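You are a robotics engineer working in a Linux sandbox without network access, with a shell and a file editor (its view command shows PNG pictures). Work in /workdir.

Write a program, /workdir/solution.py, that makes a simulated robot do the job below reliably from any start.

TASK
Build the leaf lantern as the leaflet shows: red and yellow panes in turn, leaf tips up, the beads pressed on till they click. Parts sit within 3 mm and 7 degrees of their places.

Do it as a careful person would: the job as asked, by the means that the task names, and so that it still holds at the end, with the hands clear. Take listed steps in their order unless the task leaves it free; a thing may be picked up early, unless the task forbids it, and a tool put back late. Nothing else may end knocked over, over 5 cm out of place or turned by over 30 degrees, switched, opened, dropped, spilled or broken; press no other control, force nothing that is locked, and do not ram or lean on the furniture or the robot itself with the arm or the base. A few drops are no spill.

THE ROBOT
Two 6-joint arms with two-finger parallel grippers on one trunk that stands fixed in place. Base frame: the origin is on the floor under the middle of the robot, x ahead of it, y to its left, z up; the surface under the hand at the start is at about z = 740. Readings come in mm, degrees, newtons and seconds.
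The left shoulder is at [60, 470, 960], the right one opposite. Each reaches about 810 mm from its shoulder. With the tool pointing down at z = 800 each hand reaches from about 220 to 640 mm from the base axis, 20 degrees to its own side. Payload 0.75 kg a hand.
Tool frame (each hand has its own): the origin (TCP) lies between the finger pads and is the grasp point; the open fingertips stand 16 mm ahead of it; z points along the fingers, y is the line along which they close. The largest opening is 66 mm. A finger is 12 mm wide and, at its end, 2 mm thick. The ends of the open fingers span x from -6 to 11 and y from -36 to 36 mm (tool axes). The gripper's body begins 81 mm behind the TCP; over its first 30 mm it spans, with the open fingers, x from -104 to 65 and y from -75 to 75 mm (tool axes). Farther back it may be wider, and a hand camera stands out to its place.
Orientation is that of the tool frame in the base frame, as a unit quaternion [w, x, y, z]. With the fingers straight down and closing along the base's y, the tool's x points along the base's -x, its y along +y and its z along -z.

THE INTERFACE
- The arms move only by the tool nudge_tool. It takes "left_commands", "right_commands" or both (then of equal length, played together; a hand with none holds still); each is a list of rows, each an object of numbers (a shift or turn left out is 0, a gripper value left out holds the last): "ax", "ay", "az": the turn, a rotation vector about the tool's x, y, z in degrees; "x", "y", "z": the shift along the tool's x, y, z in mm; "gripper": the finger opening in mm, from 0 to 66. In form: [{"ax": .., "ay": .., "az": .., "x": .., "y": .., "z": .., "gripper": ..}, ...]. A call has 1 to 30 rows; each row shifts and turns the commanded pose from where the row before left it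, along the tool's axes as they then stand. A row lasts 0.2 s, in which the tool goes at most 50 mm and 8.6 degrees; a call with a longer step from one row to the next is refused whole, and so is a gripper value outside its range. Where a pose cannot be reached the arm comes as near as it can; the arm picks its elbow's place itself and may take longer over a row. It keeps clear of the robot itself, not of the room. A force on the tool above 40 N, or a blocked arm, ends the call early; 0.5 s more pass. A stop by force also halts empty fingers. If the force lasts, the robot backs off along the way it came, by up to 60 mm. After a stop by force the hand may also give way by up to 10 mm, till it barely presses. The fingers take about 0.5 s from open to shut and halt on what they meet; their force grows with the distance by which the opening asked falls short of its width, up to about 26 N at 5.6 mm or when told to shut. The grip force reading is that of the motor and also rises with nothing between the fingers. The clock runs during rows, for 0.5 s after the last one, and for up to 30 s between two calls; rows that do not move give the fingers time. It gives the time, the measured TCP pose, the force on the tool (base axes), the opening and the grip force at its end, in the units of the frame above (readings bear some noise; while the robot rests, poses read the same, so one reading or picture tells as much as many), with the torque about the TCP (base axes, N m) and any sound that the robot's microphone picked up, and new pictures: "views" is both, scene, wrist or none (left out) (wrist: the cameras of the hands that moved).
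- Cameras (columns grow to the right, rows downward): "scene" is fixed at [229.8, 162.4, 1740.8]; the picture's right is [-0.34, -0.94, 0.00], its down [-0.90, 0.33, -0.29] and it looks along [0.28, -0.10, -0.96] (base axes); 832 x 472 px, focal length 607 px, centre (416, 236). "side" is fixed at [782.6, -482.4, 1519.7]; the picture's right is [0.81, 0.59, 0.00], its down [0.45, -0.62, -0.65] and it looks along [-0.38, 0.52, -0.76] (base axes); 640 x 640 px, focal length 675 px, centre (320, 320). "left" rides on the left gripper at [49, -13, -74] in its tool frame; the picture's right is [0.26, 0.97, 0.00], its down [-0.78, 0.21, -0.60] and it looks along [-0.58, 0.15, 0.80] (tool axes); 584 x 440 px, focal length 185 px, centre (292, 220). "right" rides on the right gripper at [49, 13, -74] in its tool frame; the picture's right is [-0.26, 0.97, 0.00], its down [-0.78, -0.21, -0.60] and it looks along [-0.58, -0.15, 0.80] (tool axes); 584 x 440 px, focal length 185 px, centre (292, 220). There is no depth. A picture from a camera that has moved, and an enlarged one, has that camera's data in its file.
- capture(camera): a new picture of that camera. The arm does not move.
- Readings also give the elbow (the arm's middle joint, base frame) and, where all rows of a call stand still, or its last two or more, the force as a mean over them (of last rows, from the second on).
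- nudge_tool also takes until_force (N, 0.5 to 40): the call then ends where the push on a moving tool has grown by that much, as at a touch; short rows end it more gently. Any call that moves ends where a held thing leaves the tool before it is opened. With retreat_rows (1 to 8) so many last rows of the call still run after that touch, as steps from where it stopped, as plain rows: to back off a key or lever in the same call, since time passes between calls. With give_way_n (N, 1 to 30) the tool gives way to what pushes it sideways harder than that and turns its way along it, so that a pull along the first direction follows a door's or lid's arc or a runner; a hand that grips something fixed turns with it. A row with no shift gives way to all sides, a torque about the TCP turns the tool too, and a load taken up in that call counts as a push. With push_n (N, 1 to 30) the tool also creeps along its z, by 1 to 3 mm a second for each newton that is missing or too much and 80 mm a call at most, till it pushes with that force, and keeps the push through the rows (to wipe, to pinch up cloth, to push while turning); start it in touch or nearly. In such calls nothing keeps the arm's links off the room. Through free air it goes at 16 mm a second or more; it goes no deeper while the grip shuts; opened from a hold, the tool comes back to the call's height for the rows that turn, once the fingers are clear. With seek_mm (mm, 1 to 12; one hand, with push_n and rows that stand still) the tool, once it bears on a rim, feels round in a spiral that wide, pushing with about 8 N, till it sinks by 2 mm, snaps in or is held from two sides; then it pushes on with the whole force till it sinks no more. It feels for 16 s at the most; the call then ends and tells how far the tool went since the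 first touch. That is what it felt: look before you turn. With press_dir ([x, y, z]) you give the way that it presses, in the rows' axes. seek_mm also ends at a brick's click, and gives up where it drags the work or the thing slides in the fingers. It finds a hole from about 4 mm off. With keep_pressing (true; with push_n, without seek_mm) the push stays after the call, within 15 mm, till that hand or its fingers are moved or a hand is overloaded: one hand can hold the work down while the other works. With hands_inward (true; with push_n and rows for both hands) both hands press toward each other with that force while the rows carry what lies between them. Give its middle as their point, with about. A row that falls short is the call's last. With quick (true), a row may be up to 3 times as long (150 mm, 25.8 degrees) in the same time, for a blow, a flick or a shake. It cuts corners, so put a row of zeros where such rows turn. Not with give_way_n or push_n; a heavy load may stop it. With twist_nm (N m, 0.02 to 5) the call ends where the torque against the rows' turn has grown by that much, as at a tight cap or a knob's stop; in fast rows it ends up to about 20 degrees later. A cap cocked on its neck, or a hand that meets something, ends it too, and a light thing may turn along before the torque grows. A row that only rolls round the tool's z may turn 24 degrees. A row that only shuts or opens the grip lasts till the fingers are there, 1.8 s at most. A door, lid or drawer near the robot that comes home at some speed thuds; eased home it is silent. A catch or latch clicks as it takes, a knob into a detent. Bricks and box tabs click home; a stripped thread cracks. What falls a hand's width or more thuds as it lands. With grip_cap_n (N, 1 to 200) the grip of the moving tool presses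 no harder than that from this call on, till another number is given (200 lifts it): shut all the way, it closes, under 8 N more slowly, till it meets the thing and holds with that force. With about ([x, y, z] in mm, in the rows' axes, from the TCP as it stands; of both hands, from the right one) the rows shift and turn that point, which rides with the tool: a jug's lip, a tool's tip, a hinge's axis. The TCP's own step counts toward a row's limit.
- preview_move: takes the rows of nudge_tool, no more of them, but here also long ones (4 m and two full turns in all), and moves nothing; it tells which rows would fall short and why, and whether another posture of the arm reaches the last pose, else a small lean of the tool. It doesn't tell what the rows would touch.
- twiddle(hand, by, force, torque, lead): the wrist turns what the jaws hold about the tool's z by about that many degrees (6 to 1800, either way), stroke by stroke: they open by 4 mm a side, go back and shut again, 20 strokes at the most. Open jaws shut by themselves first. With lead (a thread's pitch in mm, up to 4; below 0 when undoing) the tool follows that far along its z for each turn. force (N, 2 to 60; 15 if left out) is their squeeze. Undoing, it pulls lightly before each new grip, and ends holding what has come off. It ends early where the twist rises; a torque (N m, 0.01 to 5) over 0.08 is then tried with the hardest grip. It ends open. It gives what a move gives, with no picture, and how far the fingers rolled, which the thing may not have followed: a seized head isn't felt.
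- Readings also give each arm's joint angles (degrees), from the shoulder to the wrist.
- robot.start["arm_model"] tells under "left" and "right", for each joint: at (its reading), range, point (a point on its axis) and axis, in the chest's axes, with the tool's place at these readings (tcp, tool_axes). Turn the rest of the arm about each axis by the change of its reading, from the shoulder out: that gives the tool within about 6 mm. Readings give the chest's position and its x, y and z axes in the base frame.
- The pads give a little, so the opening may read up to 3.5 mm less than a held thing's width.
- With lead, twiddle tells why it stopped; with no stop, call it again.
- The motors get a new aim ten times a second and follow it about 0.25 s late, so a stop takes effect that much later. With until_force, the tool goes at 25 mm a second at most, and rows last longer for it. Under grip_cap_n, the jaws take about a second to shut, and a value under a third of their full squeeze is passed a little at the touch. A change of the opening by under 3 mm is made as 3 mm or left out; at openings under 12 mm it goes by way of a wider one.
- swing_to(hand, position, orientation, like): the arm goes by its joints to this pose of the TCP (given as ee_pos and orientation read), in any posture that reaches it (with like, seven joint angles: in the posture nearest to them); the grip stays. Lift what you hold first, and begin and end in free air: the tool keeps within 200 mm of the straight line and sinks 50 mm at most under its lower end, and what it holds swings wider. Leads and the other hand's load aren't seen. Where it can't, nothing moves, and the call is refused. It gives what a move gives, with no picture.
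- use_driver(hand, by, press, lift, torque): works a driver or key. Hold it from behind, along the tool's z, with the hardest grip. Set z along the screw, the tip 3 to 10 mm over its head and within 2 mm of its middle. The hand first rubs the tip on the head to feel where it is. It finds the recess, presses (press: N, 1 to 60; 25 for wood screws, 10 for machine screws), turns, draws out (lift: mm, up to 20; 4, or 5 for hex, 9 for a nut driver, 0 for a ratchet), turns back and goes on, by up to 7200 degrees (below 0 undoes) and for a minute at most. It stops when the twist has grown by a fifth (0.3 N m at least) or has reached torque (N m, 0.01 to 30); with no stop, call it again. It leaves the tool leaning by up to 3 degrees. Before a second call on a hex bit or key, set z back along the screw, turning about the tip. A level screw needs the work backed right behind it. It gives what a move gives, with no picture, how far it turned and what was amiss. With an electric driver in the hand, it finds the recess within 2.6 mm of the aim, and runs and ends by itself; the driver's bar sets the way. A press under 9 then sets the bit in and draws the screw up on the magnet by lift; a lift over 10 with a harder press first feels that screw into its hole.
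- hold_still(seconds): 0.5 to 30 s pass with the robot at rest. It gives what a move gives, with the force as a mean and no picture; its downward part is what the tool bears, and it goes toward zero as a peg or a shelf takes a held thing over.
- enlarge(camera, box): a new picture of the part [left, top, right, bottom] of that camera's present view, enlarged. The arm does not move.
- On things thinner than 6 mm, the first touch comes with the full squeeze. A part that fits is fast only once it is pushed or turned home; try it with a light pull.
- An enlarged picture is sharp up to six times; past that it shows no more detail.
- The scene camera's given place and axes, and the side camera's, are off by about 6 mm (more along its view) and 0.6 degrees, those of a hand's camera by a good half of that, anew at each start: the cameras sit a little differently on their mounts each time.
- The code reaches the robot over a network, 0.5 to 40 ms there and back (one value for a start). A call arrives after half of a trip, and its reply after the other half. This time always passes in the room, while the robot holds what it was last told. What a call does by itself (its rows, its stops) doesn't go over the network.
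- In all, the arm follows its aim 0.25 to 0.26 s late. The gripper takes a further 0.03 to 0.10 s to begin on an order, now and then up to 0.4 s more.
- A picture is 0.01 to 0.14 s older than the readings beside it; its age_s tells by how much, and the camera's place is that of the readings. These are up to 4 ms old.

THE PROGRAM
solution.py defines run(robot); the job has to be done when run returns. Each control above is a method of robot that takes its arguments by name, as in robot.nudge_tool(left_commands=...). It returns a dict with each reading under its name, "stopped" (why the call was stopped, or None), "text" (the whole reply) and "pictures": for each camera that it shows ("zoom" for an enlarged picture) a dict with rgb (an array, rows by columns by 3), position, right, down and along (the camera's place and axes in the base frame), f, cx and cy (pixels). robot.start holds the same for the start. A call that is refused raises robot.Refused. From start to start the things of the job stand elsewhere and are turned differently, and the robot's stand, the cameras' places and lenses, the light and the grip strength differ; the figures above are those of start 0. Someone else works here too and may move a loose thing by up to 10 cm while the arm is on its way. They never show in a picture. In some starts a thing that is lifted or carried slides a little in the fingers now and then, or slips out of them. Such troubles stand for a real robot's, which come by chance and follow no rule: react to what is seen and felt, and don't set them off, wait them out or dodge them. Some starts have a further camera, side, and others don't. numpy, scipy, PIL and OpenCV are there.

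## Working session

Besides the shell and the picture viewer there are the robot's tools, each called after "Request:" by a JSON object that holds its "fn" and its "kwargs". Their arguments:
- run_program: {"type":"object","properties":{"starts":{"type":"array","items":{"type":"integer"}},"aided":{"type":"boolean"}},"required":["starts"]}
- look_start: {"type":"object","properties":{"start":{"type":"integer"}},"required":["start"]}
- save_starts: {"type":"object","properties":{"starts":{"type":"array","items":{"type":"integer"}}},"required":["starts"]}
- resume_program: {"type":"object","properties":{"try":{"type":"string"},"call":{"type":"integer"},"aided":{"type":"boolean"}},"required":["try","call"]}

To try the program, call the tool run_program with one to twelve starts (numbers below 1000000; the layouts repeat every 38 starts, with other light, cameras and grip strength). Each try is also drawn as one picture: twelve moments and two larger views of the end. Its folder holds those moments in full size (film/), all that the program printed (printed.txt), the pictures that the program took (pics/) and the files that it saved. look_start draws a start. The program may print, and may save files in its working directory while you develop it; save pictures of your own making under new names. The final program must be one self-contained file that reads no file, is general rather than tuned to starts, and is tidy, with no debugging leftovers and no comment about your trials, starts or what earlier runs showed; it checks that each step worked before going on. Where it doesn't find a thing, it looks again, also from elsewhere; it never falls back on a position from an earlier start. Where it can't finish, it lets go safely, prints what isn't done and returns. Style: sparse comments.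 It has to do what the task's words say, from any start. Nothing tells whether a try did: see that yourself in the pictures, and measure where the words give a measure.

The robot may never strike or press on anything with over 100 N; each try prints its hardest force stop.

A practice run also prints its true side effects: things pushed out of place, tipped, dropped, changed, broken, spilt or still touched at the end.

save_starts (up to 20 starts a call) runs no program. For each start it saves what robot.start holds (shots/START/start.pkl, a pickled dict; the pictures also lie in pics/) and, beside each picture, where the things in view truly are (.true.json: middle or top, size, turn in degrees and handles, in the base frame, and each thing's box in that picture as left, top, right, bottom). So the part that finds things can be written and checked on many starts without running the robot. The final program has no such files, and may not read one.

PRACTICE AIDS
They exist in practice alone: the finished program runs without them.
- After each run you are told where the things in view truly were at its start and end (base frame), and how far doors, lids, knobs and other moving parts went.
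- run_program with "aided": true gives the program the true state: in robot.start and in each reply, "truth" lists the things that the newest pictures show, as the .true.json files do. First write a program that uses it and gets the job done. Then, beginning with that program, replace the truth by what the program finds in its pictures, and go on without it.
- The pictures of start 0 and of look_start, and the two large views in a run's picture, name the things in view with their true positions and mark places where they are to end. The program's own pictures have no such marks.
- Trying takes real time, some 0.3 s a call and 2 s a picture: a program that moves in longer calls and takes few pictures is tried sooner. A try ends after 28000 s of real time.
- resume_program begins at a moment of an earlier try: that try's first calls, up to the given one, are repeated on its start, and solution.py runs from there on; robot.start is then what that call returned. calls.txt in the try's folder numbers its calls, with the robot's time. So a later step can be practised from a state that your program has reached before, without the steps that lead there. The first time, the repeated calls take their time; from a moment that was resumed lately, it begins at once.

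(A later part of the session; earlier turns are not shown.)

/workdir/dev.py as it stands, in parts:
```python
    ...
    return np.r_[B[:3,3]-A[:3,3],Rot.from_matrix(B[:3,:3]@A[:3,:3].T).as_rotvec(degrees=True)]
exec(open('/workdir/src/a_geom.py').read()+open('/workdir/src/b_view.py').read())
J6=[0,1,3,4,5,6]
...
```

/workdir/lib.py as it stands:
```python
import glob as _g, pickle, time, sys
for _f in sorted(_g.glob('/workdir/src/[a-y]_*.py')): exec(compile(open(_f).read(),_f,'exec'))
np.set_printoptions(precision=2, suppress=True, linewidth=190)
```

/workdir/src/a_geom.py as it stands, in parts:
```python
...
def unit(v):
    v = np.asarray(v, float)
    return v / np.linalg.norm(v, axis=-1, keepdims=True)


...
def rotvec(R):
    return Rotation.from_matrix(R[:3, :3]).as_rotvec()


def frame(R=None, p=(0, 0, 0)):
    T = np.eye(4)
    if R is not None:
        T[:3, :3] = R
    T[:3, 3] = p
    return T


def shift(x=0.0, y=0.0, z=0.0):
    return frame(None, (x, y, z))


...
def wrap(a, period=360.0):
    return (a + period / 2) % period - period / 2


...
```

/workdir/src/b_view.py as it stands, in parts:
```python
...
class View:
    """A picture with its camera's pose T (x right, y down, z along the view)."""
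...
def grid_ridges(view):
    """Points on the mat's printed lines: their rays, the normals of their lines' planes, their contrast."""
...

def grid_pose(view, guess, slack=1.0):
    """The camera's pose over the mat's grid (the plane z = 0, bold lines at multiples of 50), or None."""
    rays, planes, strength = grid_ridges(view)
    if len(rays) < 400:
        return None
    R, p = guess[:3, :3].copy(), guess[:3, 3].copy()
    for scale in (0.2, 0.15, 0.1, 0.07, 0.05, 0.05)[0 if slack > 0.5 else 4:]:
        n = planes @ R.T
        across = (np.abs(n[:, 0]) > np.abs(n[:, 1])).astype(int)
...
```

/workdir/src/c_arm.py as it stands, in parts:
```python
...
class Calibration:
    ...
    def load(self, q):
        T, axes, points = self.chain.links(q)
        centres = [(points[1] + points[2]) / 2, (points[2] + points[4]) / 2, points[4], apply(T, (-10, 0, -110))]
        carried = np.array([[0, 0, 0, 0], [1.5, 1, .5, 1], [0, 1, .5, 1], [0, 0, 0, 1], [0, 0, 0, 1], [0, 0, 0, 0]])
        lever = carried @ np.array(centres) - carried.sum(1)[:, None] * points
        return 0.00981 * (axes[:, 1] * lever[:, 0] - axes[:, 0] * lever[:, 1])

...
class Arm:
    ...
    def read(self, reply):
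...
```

Request:
{"fn": "run_program", "kwargs": {"starts": [9], "aided": true}}

```text
start 9: the program crashed; ended at 152 s after 138 calls; force stops 0; side effects: none; picture: runs/007_start9/film.png
truly, at the start (base frame, mm): lantern base middle [432.0, 40.0, 763.0], turned -90.0 degrees; electric tea light middle [282.0, 116.0, 768.0], turned 119.0 degrees; grooved post middle [442.0, 320.0, 809.0], turned -90.0 degrees; grooved post middle [442.0, 265.0, 809.0], turned -90.0 degrees; grooved post middle [442.0, 210.0, 809.0], turned -90.0 degrees; grooved post middle [522.0, 320.0, 809.0], turned -90.0 degrees; grooved post middle [522.0, 265.0, 809.0], turned -90.0 degrees; grooved post middle [522.0, 210.0, 809.0], turned -90.0 degrees; red leaf pane middle [413.0, -105.0, 793.0], turned -90.0 degrees; yellow leaf pane middle [518.0, -105.0, 793.0], turned -90.0 degrees; red leaf pane middle [413.0, -190.0, 793.0], turned -90.0 degrees; yellow leaf pane middle [518.0, -190.0, 793.0], turned -90.0 degrees; red leaf pane middle [413.0, -275.0, 793.0], turned -90.0 degrees; yellow leaf pane middle [518.0, -275.0, 793.0], turned -90.0 degrees; lantern roof middle [327.0, 260.0, 764.0], turned -90.0 degrees; wooden bead middle [457.0, -169.0, 757.0], turned -44.0 degrees
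truly, at the end (base frame, mm): lantern base middle [432.0, 40.0, 763.0], turned -90.0 degrees; electric tea light middle [282.0, 116.0, 768.0], turned 119.0 degrees; grooved post middle [442.0, 320.0, 809.0], turned -90.0 degrees; grooved post middle [442.0, 265.0, 809.0], turned -90.0 degrees; grooved post middle [442.0, 210.0, 809.0], turned -90.0 degrees; grooved post middle [522.0, 320.0, 809.0], turned -90.0 degrees; grooved post middle [522.0, 265.0, 809.0], turned -90.0 degrees; grooved post middle [522.0, 210.0, 809.0], turned -90.0 degrees; red leaf pane middle [413.0, -105.0, 793.0], turned -90.0 degrees; yellow leaf pane middle [518.0, -105.0, 793.0], turned -90.0 degrees; red leaf pane middle [413.0, -190.0, 793.0], turned -90.0 degrees; yellow leaf pane middle [518.0, -190.0, 793.0], turned -90.0 degrees; red leaf pane middle [413.0, -275.0, 793.0], turned -90.0 degrees; yellow leaf pane middle [518.0, -275.0, 793.0], turned -90.0 degrees; lantern roof middle [327.0, 260.0, 764.0], turned -90.0 degrees; wooden bead middle [457.0, -169.0, 757.0], turned -44.0 degrees
Traceback (most recent call last):
  File "solution.py", line 24, in run
    go(a,pointing([p[0],40+sg*(p[1]-40),p[2]],-sg*30+yaw*sg,tilt))
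    ~~^^^^^^^^^^^^^^^^^^^^^^^^^^^^^^^^^^^^^^^^^^^^^^^^^^^^^^^^^^^^
  File "solution.py", line 12, in go
    a.swing(a.reachable(T))
    ~~~~~~~^^^^^^^^^^^^^^^^
  File "/workdir/src/c_arm.py", line 258, in swing
    d = gap(self.chain.fk(self.q), self.chain.fk(q))
                                   ~~~~~~~~~~~~~^^^
  File "/workdir/src/c_arm.py", line 41, in fk
    return self.links(q)[0]
           ~~~~~~~~~~^^^
  File "/workdir/src/c_arm.py", line 36, in links
    R = R @ rot(self.axes[i] * q[i])
                               ~^^^
TypeError: 'NoneType' object is not subscriptable
```

```bash
cd /workdir; d=$(ls -d runs/* | tail -1); cat $d/log.txt | sed 's/array//g; s/np.float64//g; s/np.int64//g' | tr -s ' ' | cut -c1-260; ls $d/pics | grep zoom.png | xargs
```

```text
 [-0.31 2.52 -1.7 0.41 0.33 -0.22] [ 0.32 -0.13 1.5 -0.53 0.05 0.25] [ 1.2 -1.88 2.51 -0.92 -0.04 0.29] [ 0.32 -0.82 0.09 -0.08 0.18 0.01] [-0.39 -1.2 -0. 0.06 0.1 -0.32]
left lock False None
 [ 0.88 -1.48 -0.11 0.03 -0.33 -0.11] [-0.4 -0.3 -0.21 0.29 -0.19 0.17] [-1.18 -0.02 -0.38 0.08 0.18 0.21] [ 0.51 -0.7 -0.21 -0.18 -0.29 -0.04] [ 0.41 -0.2 -0.29 -0.07 -0.39 -0.13]
left lock True (([-11.33, 18.28, -2.5 , 0.42, 2.65, -0.02]), ((0.2138100784190331), ((5925), (6404))), (2.0))
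 [-0.8 -1.63 0.4 -0.28 -0.16 0.13] [ 0.72 -0.32 0.49 -0.26 -0.18 -0.42] [-0.2 0.74 0.06 0.01 0.21 -0.09] [-0.29 0.87 -0.23 0.03 0.18 0.07] [ 0.22 0.65 -0.86 -0.03 0.02 0.05]
left lock True (([ 3.08, -7.9 , 0.23, -0.7 , -0.28, 0. ]), ((0.3030241845468855), ((5472), (5604))), (3.4))
 [-0.72 0.91 0.29 0.12 -0.16 -0.12] [ 0.25 0.49 -0.59 -0.02 0.04 0.23] [ 0.01 -1.7 -0.22 -0.51 0.04 -0.11] [-0.16 -1.04 0.39 -0.1 0. -0.35] [ 0.46 -0.65 1.47 -0.24 -0.03 -0.15]
left lock False None
 [-0.46 0.87 1.06 -0.26 -0.08 0.19] [-0.58 -0.22 0.01 -0.03 0.42 0.04] [ 0.45 -1.73 2.49 -0.44 0.12 -0.02] [ 0.09 -0.38 -1.9 0.03 0.19 0.11] [-0.51 0.18 -2.3 0.05 0.21 0.16]
left lock False None
 [-0.31 -0.36 -2.17 0.16 0.41 -0.03] [ 0.48 -0.03 -0. -0.01 0.21 0.24] [-0.02 -0.05 -0.18 -0.03 0.36 0.26] [-0.13 0.33 -0.19 -0. 0.42 0.28] [ 0.1 -0.2 0.81 -0.25 0.26 0.19]
left lock False None
[-0.03 0.05 0.26 1.87 0.99 -0.83 0. 0.01 0.03 0.02 0.02 0. ] [ -2.59 12.24 -744.8 ] [ 3.23 -3.73 0.07] [6.53 7.03 6.44 0.55 0.51 2.92] [-0.01 -0.05]
 [ 1.49 0.25 1.73 -0.29 -0.5 0.16] [-1.04 -0.76 0.81 0.22 0.12 -0.16] [ 0.55 0.48 0.66 0.58 -0.32 0.14] [ 0.15 0.28 0.26 0.56 -0.22 0.14] [ 0.05 0.66 -0.42 0.61 -0.13 0.16]
left base lock False None
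 [ 0.07 0.53 -0.27 0.23 0.12 -0.3 ] [ 0.45 0.07 0.49 -0.01 -0.1 0.56] [ 0.26 0.15 -0.59 0.01 -0.01 0.3 ] [ 0.14 0.26 -1.07 0.05 0.04 -0.06] [ 1.36 -1.89 4.47 -0.28 -0.09 -0.44]
left base lock True (([ 0.11, 0.8 , 0.63, -0.13, -0.03, 0.02]), ((0.4454388143330319), ((6486), (6959))), (0.7))
 [-0.55 1.25 -1.95 0.23 -0.05 -0.1 ] [-0.95 1.74 -1.85 0.37 0.04 -0.11] [-0.75 1.65 -1.55 0.39 -0. -0.12] [-0.67 1.57 -1.45 0.37 -0.02 -0.12] [-0.55 1.53 -1.25 0.31 -0. -0.1 ]
left base lock False None
left lock True (([-0.65, 0.52, 0.05, 0.01, -0.09, 0.04]), ((0.36214340632883735), ((6706), (7119))), (1.0))
 [ 0.39 1.58 -0.7 0.57 -0.24 0.22] [ 0.58 -3.4 1.93 -0.26 -0.29 -0.14] [ 1.19 -2.11 1.22 -0.36 -0.43 -0.31] [-0.84 0.44 -0.22 0.32 0.25 -0. ] [-0.66 1.45 -2.22 0.7 0.38 0.22]
left post lock True (([-0.77, 0.14, -0.42, 0.07, -0.04, 0. ]), ((0.37815908252627484), ((4693), (4889))), (0.7))
 [-1.39 -0.12 1.01 -0.02 0.24 -0.06] [-0.32 -0.13 0.33 0.01 -0.42 0.04] [-1.21 0.16 1.17 0.2 -0.28 0.17] [-0.75 1.07 -0.27 0.53 -0.24 -0.02] [ 0.77 -0.6 -0.35 0.05 -0.31 -0.33]
left post lock True (([ 1.02, -0.4 , -0.29, 0.13, 0.06, -0.04]), ((0.40024516948550737), ((5811), (6006))), (1.3))
 [ 1.48 -0.87 -1.34 -0.22 -0.11 -0.23] [ 0.77 -0.29 0.17 -0.01 0.16 0.38] [ 1.42 -0.23 1.13 -0.09 -0.13 0.42] [ 1.33 -0.14 1.04 -0.07 -0.11 0.43] [ 1.2 -0.02 1.04 -0.05 -0.09 0.42]
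left post lock True (([-0.17, 0.58, -0.04, -0.03, -0.05, 0.01]), ((0.2247553424869353), ((3276), (3475))), (0.9))
 [-0.08 -2.26 1.33 -0.28 -0.37 0.15] [-0.31 -0.69 -0.01 -0.21 0. -0.3 ] [-0.44 1.32 -0.51 0.4 0.08 0.03] [ 0.27 0.82 -0.92 0.23 -0.09 0.05] [ 0.31 0.03 -0.83 0.03 -0.15 0.02]
left post lock True (([-0.43, 0.45, 0.15, -0.06, -0.23, -0.04]), ((0.28008608858495254), ((6102), (6406))), (3.8))
 [ 1.3 -0.53 3.43 -0.26 -0.27 0.32] [-0.2 0.26 1.36 -0.08 0.05 -0.26] [ 0.63 -0.03 -0.88 -0.17 -0.12 -0.25] [ 0.09 0.38 -1.24 -0.11 0. -0.24] [-0.03 0.48 -1.15 -0.11 -0.01 -0.24]
left post lock True (([ 0.08, 0.05, -0.08, -0.04, -0.03, -0.03]), ((0.20822480857548387), ((5224), (5560))), (0.3))
 [ 0.24 -0.86 2.43 0.05 -0.49 -0.56] [-1.67 -0.08 -1.36 0.26 0.21 -0.19] [-0.6 1.72 -1.51 0.6 0.19 0.15] [ 0.78 -0.6 0.2 -0.07 -0.19 0.25] [-0.35 -0.09 0.42 0.12 0.12 0.24]
left post lock True (([-0.35, -0.26, -0.15, 0.09, -0.04, 0.04]), ((0.38093289167597577), ((5432), (5651))), (1.4))
left lock True (([ 0.32, 0.49, 0.23, -0.03, 0.02, 0.01]), ((0.3290822161263547), ((7152), (7579))), (1.0))
 [ 1.73 2.02 6.6 1.21 -0.72 -0.2 ] [-0.65 -1.73 0.41 -0.01 0.33 0.46] [-0.29 -1.27 -2.49 -0.29 0.53 0.18] [-0.16 -0.14 0.01 0.05 0.45 -0.25] [-0.47 -0.39 1. 0.28 0.33 -0.2 ]
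right lock True (([-16.06, 12.53, -7.7 , -0.38, -3. , 0.98]), ((0.3526244438881445), ((7174), (7490))), (3.3))
 [-1.94 -2.18 -0.73 -0.61 0.26 0.29] [ 0.18 1.56 0.43 0.35 -0.33 -0.37] [ 0.9 2.04 3.11 0.48 -0.78 -0.22] [ 0.33 -0.52 -0.76 -0.54 -0.41 -0.25] [-0.75 0.18 0.47 -0.3 0.11 -0.3 ]
right lock True (([ 1.35, 3.08, -0.66, 0.06, 0.14, 0.01]), ((0.38300246213871736), ((5396), (5749))), (1.1))
 [-0.08 2.72 -1.23 0.46 -0.04 -0.21] [ 1.06 0.84 1.05 0.01 -0.48 0.13] [-0.22 -0.92 0.02 -0.36 -0.13 0.11] [-0.09 -0.45 -0.68 -0.09 -0.18 -0.19] [-0.39 -0.26 -0.69 -0.08 -0.17 -0.17]
right lock True (([-0.25, 0.21, 0.01, -0.08, -0. , 0.02]), ((0.3470770126019169), ((5382), (5487))), (0.2))
 [ 0.72 -0.29 -0.14 -0.25 -0.03 -0.06] [ 0.05 0.08 -0.15 -0.05 0.22 -0.18]
right lock False None
051_zoom.png 052_zoom.png 053_zoom.png 061_zoom.png 062_zoom.png 063_zoom.png 071_zoom.png 072_zoom.png 073_zoom.png 084_zoom.png 085_zoom.png 093_zoom.png 094_zoom.png 102_zoom.png 103_zoom.png 111_zoom.png 112_zoom.png 122_zoom.png 123_zoom.png 131_zoom.png
```

```bash
cd /workdir; cat > mont.py <<'EOF'
import sys
from PIL import Image
def mont(files,out,cols=3,w=584,h=440):
    im=Image.new('RGB',(w*cols,h*((len(files)+cols-1)//cols)))
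    for i,f in enumerate(files):
        a=(Image.open(f) if isinstance(f,str) else Image.fromarray(f)).convert('RGB'); s=min(w/a.width,h/a.height)
        im.paste(a.resize((int(a.width*s),int(a.height*s)),Image.LANCZOS),((i%cols)*w,(i//cols)*h))
    im.save(out)
if __name__=='__main__':
    mont(sys.argv[2:],'pics/m.png',int(sys.argv[1]))
EOF
p=runs/007_start9/pics; python3 mont.py 3 $p/{051,052,053,084,085,093,102,111,122}_zoom.png
```

```text
(no output)
```

View /workdir/pics/m.png

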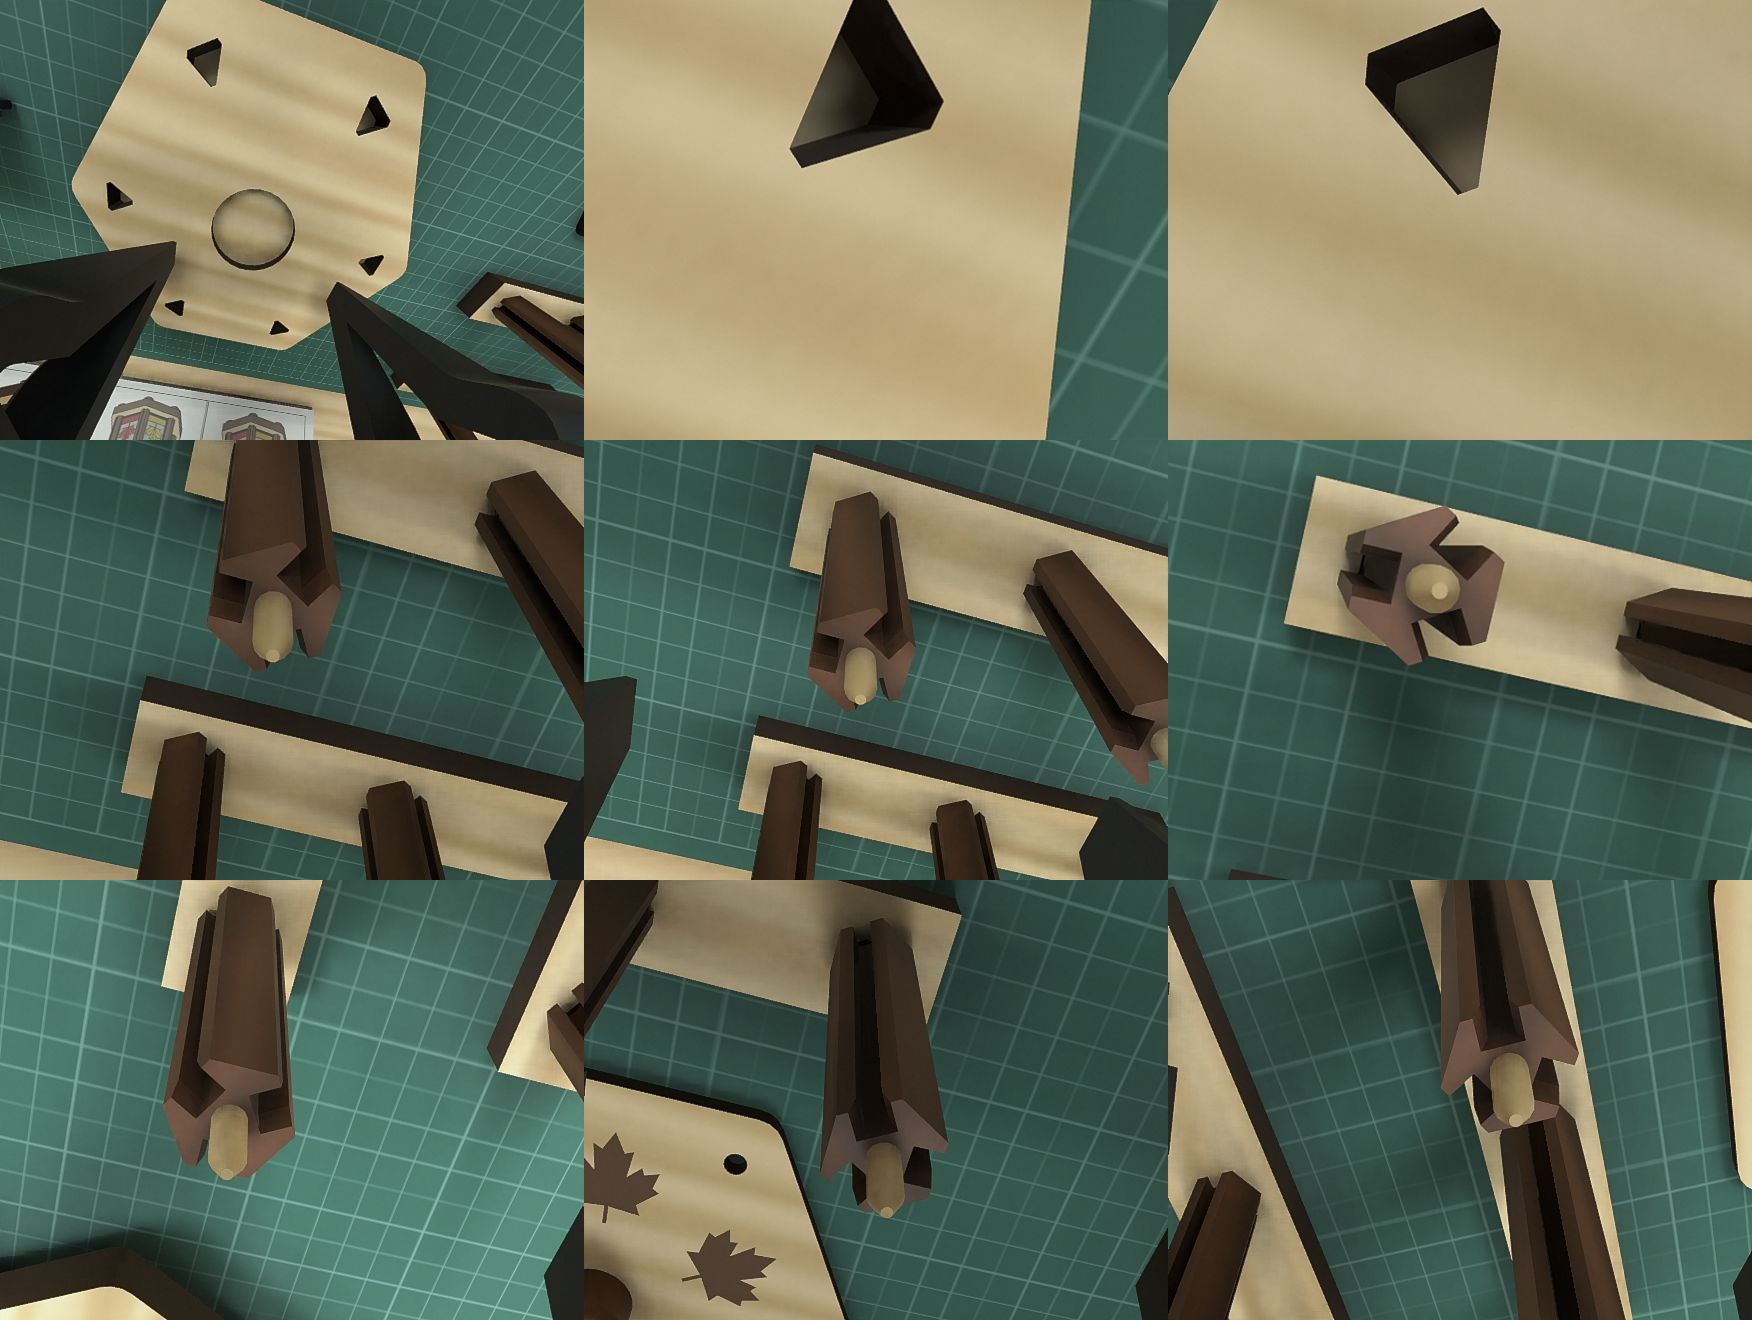

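```bash
cd /workdir; cat >> lib.py <<'EOF'
import json
from PIL import Image
def loadpic(path):
    d=json.load(open(path[:-4]+'.json')); d['rgb']=np.array(Image.open(path).convert('RGB')); return d
EOF
cat > t_g2.py <<'EOF'
from lib import *
from mont import mont
ims=[]
for f in sorted(_g.glob(sys.argv[1]+'/pics/*_left.png')+_g.glob(sys.argv[1]+'/pics/*_right.png')) if False else sorted(__import__('glob').glob(sys.argv[1]+'/pics/*_left.png'))[1:]:
    v=View(loadpic(f)); o=grid_pose(v,shift(-10,15,-749)@v.told)
    if o is None:
        rays,pl,s=grid_ridges(v); im=v.rgb.copy(); px=(rays[:,:2]*v.f+v.c).round().astype(int); im[px[:,1],px[:,0]]=(255,0,0); ims.append(im); print(f,len(rays))
mont(ims[:6],'pics/m.png')
EOF
python3 t_g2.py runs/007_start9
```

```text
runs/007_start9/pics/008_left.png 8362
runs/007_start9/pics/029_left.png 6686
runs/007_start9/pics/036_left.png 6870
runs/007_start9/pics/043_left.png 10828
runs/007_start9/pics/050_left.png 7981
runs/007_start9/pics/070_left.png 7704
runs/007_start9/pics/076_left.png 9092
runs/007_start9/pics/092_left.png 6805
runs/007_start9/pics/101_left.png 4703
runs/007_start9/pics/110_left.png 8314
runs/007_start9/pics/130_left.png 6795
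```

View /workdir/pics/m.png

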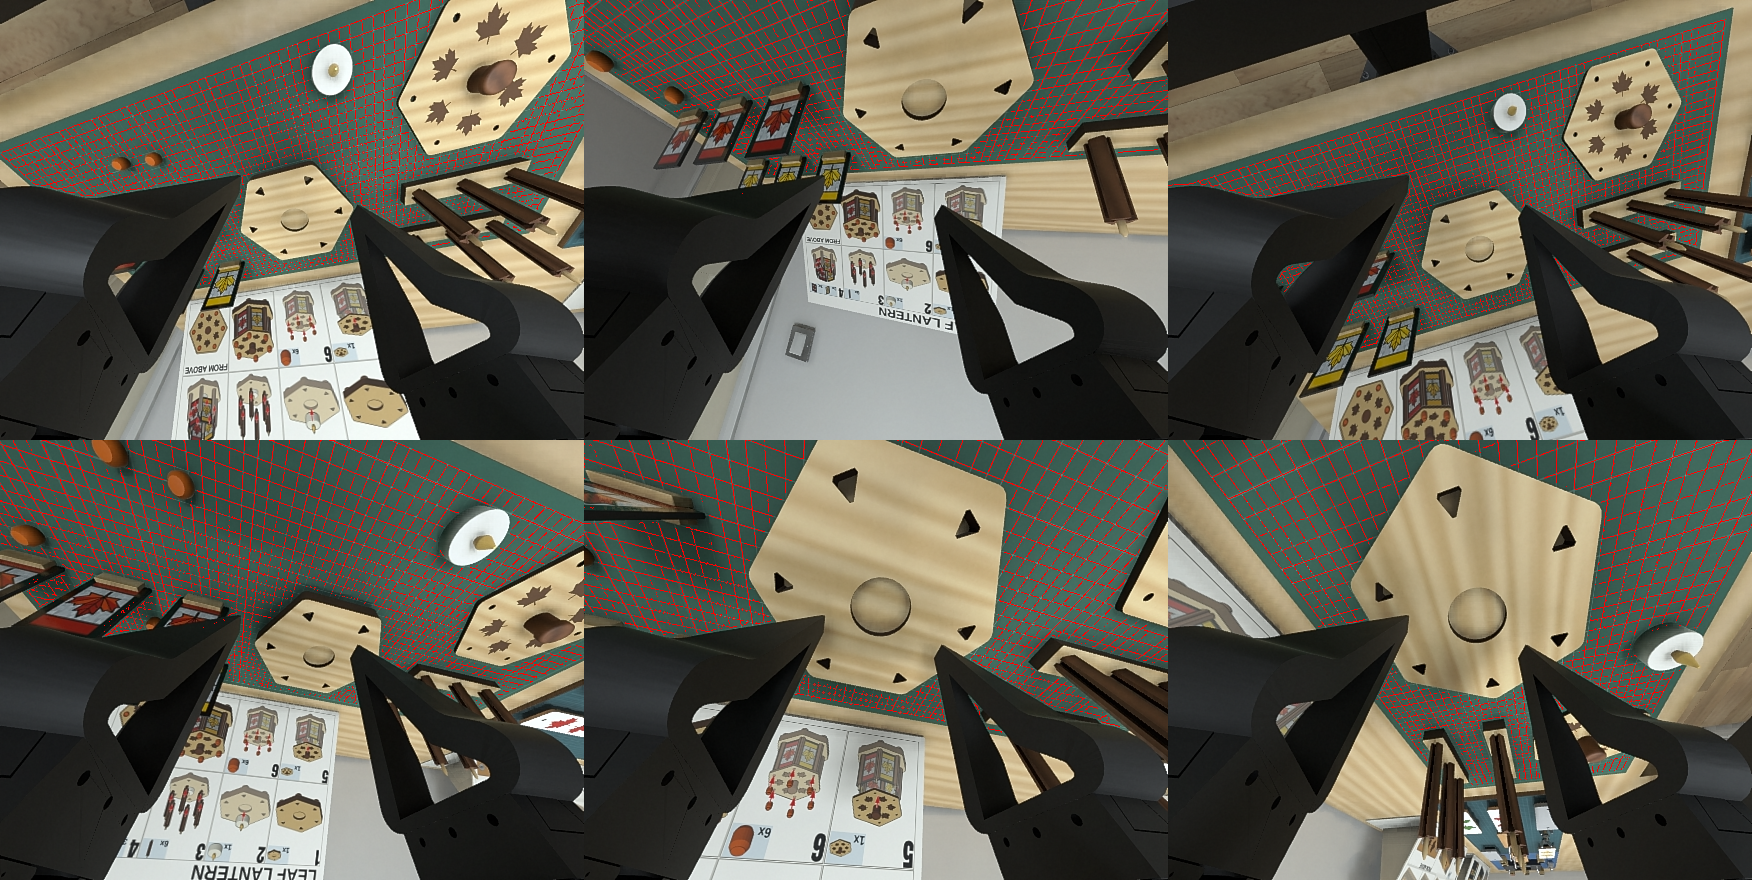

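```bash
cd /workdir; python3 - <<'EOF'
s=open('src/b_view.py').read()
i=s.index('def grid_pose')
s=s[:i]+'''def fit_grid(view, rays, strength, axis, R, p, centre, stages):
    """Fit the camera to the nearest grid lines, first round centre and then ever wider."""
    rows, R0 = np.arange(len(rays)), R
    for reach, scale in stages:
        d = rays @ R.T
        hit = d * (-p[2] / d[:, 2:])
        at = (hit + p)[rows, axis]
        e = wrap(at, 10)
        grad = np.eye(3)[axis] - np.outer(d[rows, axis] / d[:, 2], EZ)
        J = np.c_[grad, np.cross(hit, grad)]
        coarse = np.linalg.norm(grad, axis=1) * (hit @ R[:, 2]) / view.f
        w = np.minimum(strength, 0.06) / 0.06 * (coarse < 2.0) / coarse ** 2
        w *= np.exp(-0.5 * np.sum(((hit + p)[:, :2] - centre) ** 2, 1) / reach ** 2)
        w /= (1 + (e / (scale * np.maximum(coarse, 0.8))) ** 2) ** 2
        hold = np.r_[1e-3, 1e-3, 1e-3, [3 / RAD ** 2] * 3]
        H = (J.T * w) @ J + np.diag(hold)
        step = np.linalg.solve(H, -(J.T * w) @ e - hold * np.r_[0, 0, 0, rotvec(R @ R0.T)])
        p, R = p + step[:3], rot(step[3:]) @ R
    sharp = coarse < 2.0
    fits = sharp & (np.abs(e) < 0.6 * np.maximum(coarse, 0.7))
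    share = min(fits[axis == k].sum() / (sharp[axis == k].sum() + 15) for k in (0, 1))
    return share, frame(R, p), np.linalg.inv(H), fits, at, coarse


def grid_pose(view, guess, lost):
    """The camera's pose over the mat (the plane z = 0, bold lines at multiples of 50) and its covariance."""
    rays, planes, strength = grid_ridges(view)
    R, p = guess[:3, :3].copy(), guess[:3, 3].copy()
    down = -(unit(rays) @ R.T)[:, 2]
    coarse = p[2] / np.maximum(down, 1e-3) ** 1.5 / view.f / np.linalg.norm(rays, axis=1) ** 1.5
    keep = (down > 0.2) & (coarse < 2.4)
    if keep.sum() < 300:
        return None
    rays, planes, strength, coarse = rays[keep], planes[keep], strength[keep], coarse[keep]
    for scale in (0.2, 0.15, 0.1, 0.07, 0.05, 0.05, 0.04) if lost else (0.05,):
        n = planes @ R.T
        axis = (np.abs(n[:, 0]) < np.abs(n[:, 1])).astype(int)
        e = n[np.arange(len(n)), 1 - axis]
        if lost:
            J = np.cross(n, np.eye(3)[1 - axis])
            w = np.minimum(strength, 0.08) / np.maximum(coarse, 0.8) ** 4 / (1 + (e / scale) ** 2) ** 2
            R = rot(np.linalg.solve((J.T * w) @ J + 1e-6 * np.eye(3), -(J.T * w) @ e)) @ R
    keep = np.abs(e) < 0.15
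    rays, strength, axis, coarse = rays[keep], strength[keep], axis[keep], coarse[keep]
    if min((axis == 0).sum(), (axis == 1).sum()) < 100:
        return None

    # Seeds: patches of the mat, and the heights at which their lines fall in step with a 10 mm pitch.
    d = rays @ R.T
    spot = -d[:, :2] / d[:, 2:]
    slope = spot[np.arange(len(spot)), axis]
    heights = p[2] + (np.arange(-30, 30.1, 0.5) if lost else np.arange(-2, 2.1, 0.5))
    some = slice(None, None, 1 + len(spot) // 1500)
    waves = np.exp(2j * math.pi / 10 * np.outer(heights, slope[some]))
    seeds = []
    for centre in spot[np.argsort(coarse)[:len(spot) * 2 // 3:len(spot) // 18]]:
        near = np.exp(-0.5 * np.sum((spot[some] - centre) ** 2, 1) * (p[2] / (35 if lost else 80)) ** 2)
        sums = np.stack([waves @ (near * (axis[some] == k)) for k in (0, 1)], 1)
        best = np.argmax(np.abs(sums).prod(1))
        at = p[:2] + wrap(-np.angle(sums[best]) * 10 / (2 * math.pi) - p[:2], 10)
        seeds.append((np.abs(sums[best]).prod(), np.r_[at, heights[best]], at + centre * heights[best]))
    stages = [(30, 1.5), (40, 1.2), (55, 1), (75, 1), (100, 1), (150, .8), (300, .6), (900, .4), (900, .4), (900, .3)]
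    for _, start, centre in sorted(seeds, key=lambda s: -s[0])[:7:2]:
        share, T, cov, fits, at, coarse = fit_grid(view, rays, strength, axis, R, start, centre, stages[0 if lost else 4:])
        if share > 0.78:
            break
    else:
        return None
    for k in (0, 1):
        pitch = 10
        if lost:
            m = fits & (axis == k)
            line, level = np.round(at[m] / 10).astype(int) % 5, strength[m] * coarse[m]
            T[k, 3] -= 10 * np.argmax([np.median(level[line == i]) if (line == i).sum() > 8 else 0 for i in range(5)])
            pitch = 50
        T[k, 3] = guess[k, 3] + wrap(T[k, 3] - guess[k, 3], pitch)
    return T, cov, share
'''
open('src/b_view.py','w').write(s)
EOF
cat > t_g3.py <<'EOF'
from lib import *
import glob
for d in sys.argv[1:]:
  for side in ('left','right'):
    ds=[];t=time.time()
    for f in sorted(glob.glob(d+f'/pics/*_{side}.png'))[1:]:
        v=View(loadpic(f)); g=shift(0,0,-749)@v.told
        if ds and any(x is not None for x in ds): g=shift(*np.median([x[:2] for x in ds if x is not None],0),0)@g
        o=grid_pose(v,g,True)
        ds.append(None if o is None else np.r_[gap(shift(0,0,-749)@v.told,o[0]),o[2]])
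        if o is None: print('  none',f,g[2,3])
    ok=np.array([x for x in ds if x is not None])
    print(d,side,len(ok),len(ds),'med',np.median(ok,0)[:3],'maxdev',np.abs(ok-np.median(ok,0)).max(0)[:3],'share',ok[:,6].min(),np.median(ok[:,6]),'%.3f s'%((time.time()-t)/len(ds)))
EOF
python3 t_g3.py runs/007_start9 runs/004_*
```

```text
  none runs/007_start9/pics/029_left.png 192.0
  none runs/007_start9/pics/101_left.png 219.20000000000005
runs/007_start9 left 15 17 med [-10.55  11.34   2.21] maxdev [4.79 7.35 4.4 ] share 0.9006520905255082 0.9288718929254303 0.053 s
  none runs/007_start9/pics/148_right.png 223.89999999999998
  none runs/007_start9/pics/159_right.png 192.79999999999995
runs/007_start9 right 2 4 med [-16.44  13.11  -3.79] maxdev [1.92 0.74 0.03] share 0.9453582380819626 0.9464204384854258 0.060 s
  none runs/004_start1/pics/006_left.png 250.29999999999995
  none runs/004_start1/pics/015_left.png 218.10000000000002
  none runs/004_start1/pics/038_left.png 182.0
  none runs/004_start1/pics/067_left.png 177.0
  none runs/004_start1/pics/081_left.png 230.60000000000002
  none runs/004_start1/pics/091_left.png 207.0
runs/004_start1 left 16 22 med [-4.4  17.54 -4.69] maxdev [6.66 5.39 4.44] share 0.789815817984832 0.9332401899042055 0.048 s
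  none runs/004_start1/pics/113_right.png 266.70000000000005
  none runs/004_start1/pics/117_right.png 198.5
  none runs/004_start1/pics/127_right.png 204.29999999999995
  none runs/004_start1/pics/132_right.png 293.5999999999999
  none runs/004_start1/pics/136_right.png 202.70000000000005
  none runs/004_start1/pics/141_right.png 278.79999999999995
  none runs/004_start1/pics/150_right.png 307.70000000000005
  none runs/004_start1/pics/159_right.png 281.20000000000005
  none runs/004_start1/pics/163_right.png 242.79999999999995
  none runs/004_start1/pics/168_right.png 250.79999999999995
  none runs/004_start1/pics/176_right.png 253.39999999999998
  none runs/004_start1/pics/185_right.png 245.39999999999998
  none runs/004_start1/pics/190_right.png 200.20000000000005
  none runs/004_start1/pics/203_right.png 281.5
runs/004_start1 right 8 22 med [-11.08   5.14  -6.22] maxdev [11.73  4.22  7.29] share 0.7813765182186235 0.8728751887112179 0.057 s
  none runs/004_start12/pics/010_left.png 208.79999999999995
  none runs/004_start12/pics/092_left.png 177.60000000000002
runs/004_start12 left 20 22 med [-7.73  9.22  2.07] maxdev [6.57 6.38 1.82] share 0.8180487804878048 0.9196832479491179 0.056 s
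  none runs/004_start12/pics/113_right.png 270.0
  none runs/004_start12/pics/123_right.png 260.79999999999995
  none runs/004_start12/pics/132_right.png 252.70000000000005
  none runs/004_start12/pics/151_right.png 265.1
  none runs/004_start12/pics/169_right.png 233.5
  none runs/004_start12/pics/173_right.png 179.89999999999998
  none runs/004_start12/pics/182_right.png 189.60000000000002
  none runs/004_start12/pics/186_right.png 247.0
runs/004_start12 right 14 22 med [-11.4   12.09   2.11] maxdev [4.51 2.88 1.94] share 0.8110412926391383 0.8823122955438438 0.056 s
  none runs/004_start3/pics/015_left.png 216.39999999999998
  none runs/004_start3/pics/025_left.png 243.5
  none runs/004_start3/pics/082_left.png 204.79999999999995
  none runs/004_start3/pics/092_left.png 187.89999999999998
runs/004_start3 left 18 22 med [-12.14   9.02  -4.18] maxdev [8.34 5.3  1.08] share 0.7831876820640865 0.9200268790115296 0.050 s
  none runs/004_start3/pics/113_right.png 269.70000000000005
  none runs/004_start3/pics/123_right.png 261.9
  none runs/004_start3/pics/132_right.png 246.79999999999995
  none runs/004_start3/pics/151_right.png 258.70000000000005
  none runs/004_start3/pics/155_right.png 166.0
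  none runs/004_start3/pics/173_right.png 177.39999999999998
  none runs/004_start3/pics/187_right.png 236.10000000000002
runs/004_start3 right 15 22 med [-5.44  4.37  8.7 ] maxdev [3.04 2.73 2.45] share 0.7873873873873873 0.9136266094420601 0.055 s
  none runs/004_start9/pics/006_left.png 250.10000000000002
  none runs/004_start9/pics/010_left.png 234.89999999999998
  none runs/004_start9/pics/015_left.png 217.29999999999995
  none runs/004_start9/pics/039_left.png 174.0
  none runs/004_start9/pics/082_left.png 225.29999999999995
  none runs/004_start9/pics/092_left.png 209.10000000000002
runs/004_start9 left 16 22 med [-9.21  9.25  2.04] maxdev [6.81 8.28 2.41] share 0.8845584607794771 0.9464893414310015 0.055 s
  none runs/004_start9/pics/113_right.png 271.29999999999995
  none runs/004_start9/pics/151_right.png 263.5
  none runs/004_start9/pics/182_right.png 189.0
  none runs/004_start9/pics/186_right.png 248.89999999999998
runs/004_start9 right 18 22 med [-13.3   13.12  -2.76] maxdev [ 7.85 10.39  2.59] share 0.8382701421800948 0.8618018407755852 0.054 s
```

```bash
cd /workdir; cat > t_g4.py <<'EOF'
from lib import *
from mont import mont
src=open('src/b_view.py').read().replace("        if share > 0.78:","        print('   seed',start,centre,'share %.2f'%share,gap(guess,T)/np.r_[1,1,1,RAD,RAD,RAD],'R1',rotvec(R@guess[:3,:3].T)/RAD)\n        if share > 0.78:").replace("    else:\n        return None\n    for k","    else:\n        return T,rays,fits,coarse\n    for k")
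exec(src)
ims=[]
for f in sys.argv[1:]:
    v=View(loadpic(f)); g=shift(0,0,-749)@v.told; print(f,g[:3,3])
    o=grid_pose(v,g,True)
    if o is not None and len(o)==4:
        T,rays,fits,coarse=o; im=v.rgb.copy(); px=(rays[:,:2]*v.f+v.c).round().astype(int); im[px[:,1],px[:,0]]=np.where(fits[:,None],(255,255,0),np.where((coarse<2)[:,None],(255,0,0),(0,0,255))); ims.append(im)
mont(ims[:6],'pics/m.png')
EOF
python3 t_g4.py runs/007_start9/pics/{029_left,159_right}.png runs/004_start1/pics/{117,127,136}_right.png runs/004_start1/pics/038_left.png
```

```text
runs/007_start9/pics/029_left.png [308.   53.4 192. ]
   seed [304.49  49.18 222.  ] [425.34 130.51] share 0.35 [ -9.15 -29.59   7.94  -1.08   3.18   0.45] R1 [-8.15  5.85 -0.26]
   seed [304.61  48.84 222.  ] [401.77 140.73] share 0.24 [ -8.25 -20.57  16.63  -3.29   4.36  -0.73] R1 [-8.15  5.85 -0.26]
   seed [305.32  50.34 163.5 ] [350.16 -76.22] share 0.29 [ -6.58  -8.24 -19.15  -5.09   4.46  -0.96] R1 [-8.15  5.85 -0.26]
   seed [310.4   51.51 177.5 ] [ 390.5  -121.53] share 0.23 [  4.94  -2.63 -17.02  -7.88   5.27  -1.47] R1 [-8.15  5.85 -0.26]
runs/007_start9/pics/159_right.png [319.2  -5.8 192.8]
   seed [318.68  -7.31 222.8 ] [412.38 -30.93] share 0.23 [-4.25  3.2  30.27  9.9   2.96  5.42] R1 [11.78  3.32  3.89]
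   seed [318.78  -7.19 222.8 ] [400.93 -43.69] share 0.22 [-4.24  1.65 32.35 10.41  3.11  5.37] R1 [11.78  3.32  3.89]
   seed [319.55  -8.77 222.8 ] [447.39 -55.66] share 0.20 [-3.78  3.13 31.85 10.6   2.69  3.53] R1 [11.78  3.32  3.89]
   seed [319.81  -9.61 222.8 ] [461.78 -58.4 ] share 0.15 [-3.28  1.98 33.06 10.83  2.88  3.46] R1 [11.78  3.32  3.89]
runs/004_start1/pics/117_right.png [353.1  90.2 198.5]
   seed [355.72  90.48 185.5 ] [360.08 143.72] share 0.50 [-10.24  15.21  -8.61   0.52   1.34   2.37] R1 [5.04 4.36 5.81]
   seed [355.34  88.79 189.  ] [399.3  138.48] share 0.47 [-9.04 14.31 -8.46  0.77  1.69  2.45] R1 [5.04 4.36 5.81]
   seed [355.86  89.16 187.5 ] [398.97 158.4 ] share 0.38 [-6.67 12.55 -8.98  1.32  2.33  2.7 ] R1 [5.04 4.36 5.81]
   seed [355.96  94.77 176.5 ] [308.84 180.33] share 0.37 [ -9.14   8.36 -12.18   2.74   1.59   2.49] R1 [5.04 4.36 5.81]
runs/004_start1/pics/127_right.png [269.  -18.7 204.3]
   seed [267.31 -14.61 193.8 ] [ 317.82 -120.07] share 0.18 [-10.45  -2.99  -9.1   -6.98   7.93  -0.59] R1 [-8.25  9.19 -3.04]
   seed [269.14 -16.19 174.3 ] [ 261.01 -159.93] share 0.12 [-10.87  -2.37 -21.    -5.94   6.7   -1.78] R1 [-8.25  9.19 -3.04]
   seed [268.83 -17.13 202.3 ] [ 310.2  -215.72] share 0.18 [-15.88  -0.19 -13.1   -9.65   6.69  -0.71] R1 [-8.25  9.19 -3.04]
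   seed [269.76 -15.67 196.3 ] [271.6  -57.92] share 0.25 [-3.1  -4.11 -5.55 -6.93  8.57  1.  ] R1 [-8.25  9.19 -3.04]
runs/004_start1/pics/136_right.png [ 179.3 -122.   202.7]
   seed [ 179.26 -118.61  213.7 ] [ 310.83 -122.32] share 0.20 [-0.79  3.37 12.63 12.05  2.68  3.25] R1 [12.22  2.67  2.91]
   seed [ 182.23 -118.03  227.2 ] [ 289.9  -133.84] share 0.19 [ 1.45  5.24 27.21 12.18  2.57  2.7 ] R1 [12.22  2.67  2.91]
   seed [ 177.07 -119.69  232.7 ] [ 349.5  -197.44] share 0.22 [-12.24   9.08  43.78  12.19   2.35   2.02] R1 [12.22  2.67  2.91]
   seed [ 183.88 -119.92  207.2 ] [369.41 -74.46] share 0.20 [ 7.08  3.8   2.32 11.88  2.86  3.05] R1 [12.22  2.67  2.91]
runs/004_start1/pics/038_left.png [263.2  62.4 182. ]
   seed [261.98  63.74 186.  ] [306.84  31.01] share 0.20 [ -2.35  -5.56   4.09 -10.13   5.45  -3.29] R1 [-12.22   5.77  -3.9 ]
   seed [261.34  65.34 188.  ] [350.41  26.39] share 0.22 [ -2.94  -5.3    5.65 -10.11   5.35  -2.98] R1 [-12.22   5.77  -3.9 ]
   seed [260.94  65.71 188.5 ] [361.59  13.78] share 0.21 [ -2.85  -4.19   5.51 -10.33   5.37  -3.16] R1 [-12.22   5.77  -3.9 ]
   seed [261.96  64.38 185.  ] [331.77  -2.46] share 0.25 [ -0.82  -5.5    3.99 -10.32   5.92  -2.77] R1 [-12.22   5.77  -3.9 ]
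```

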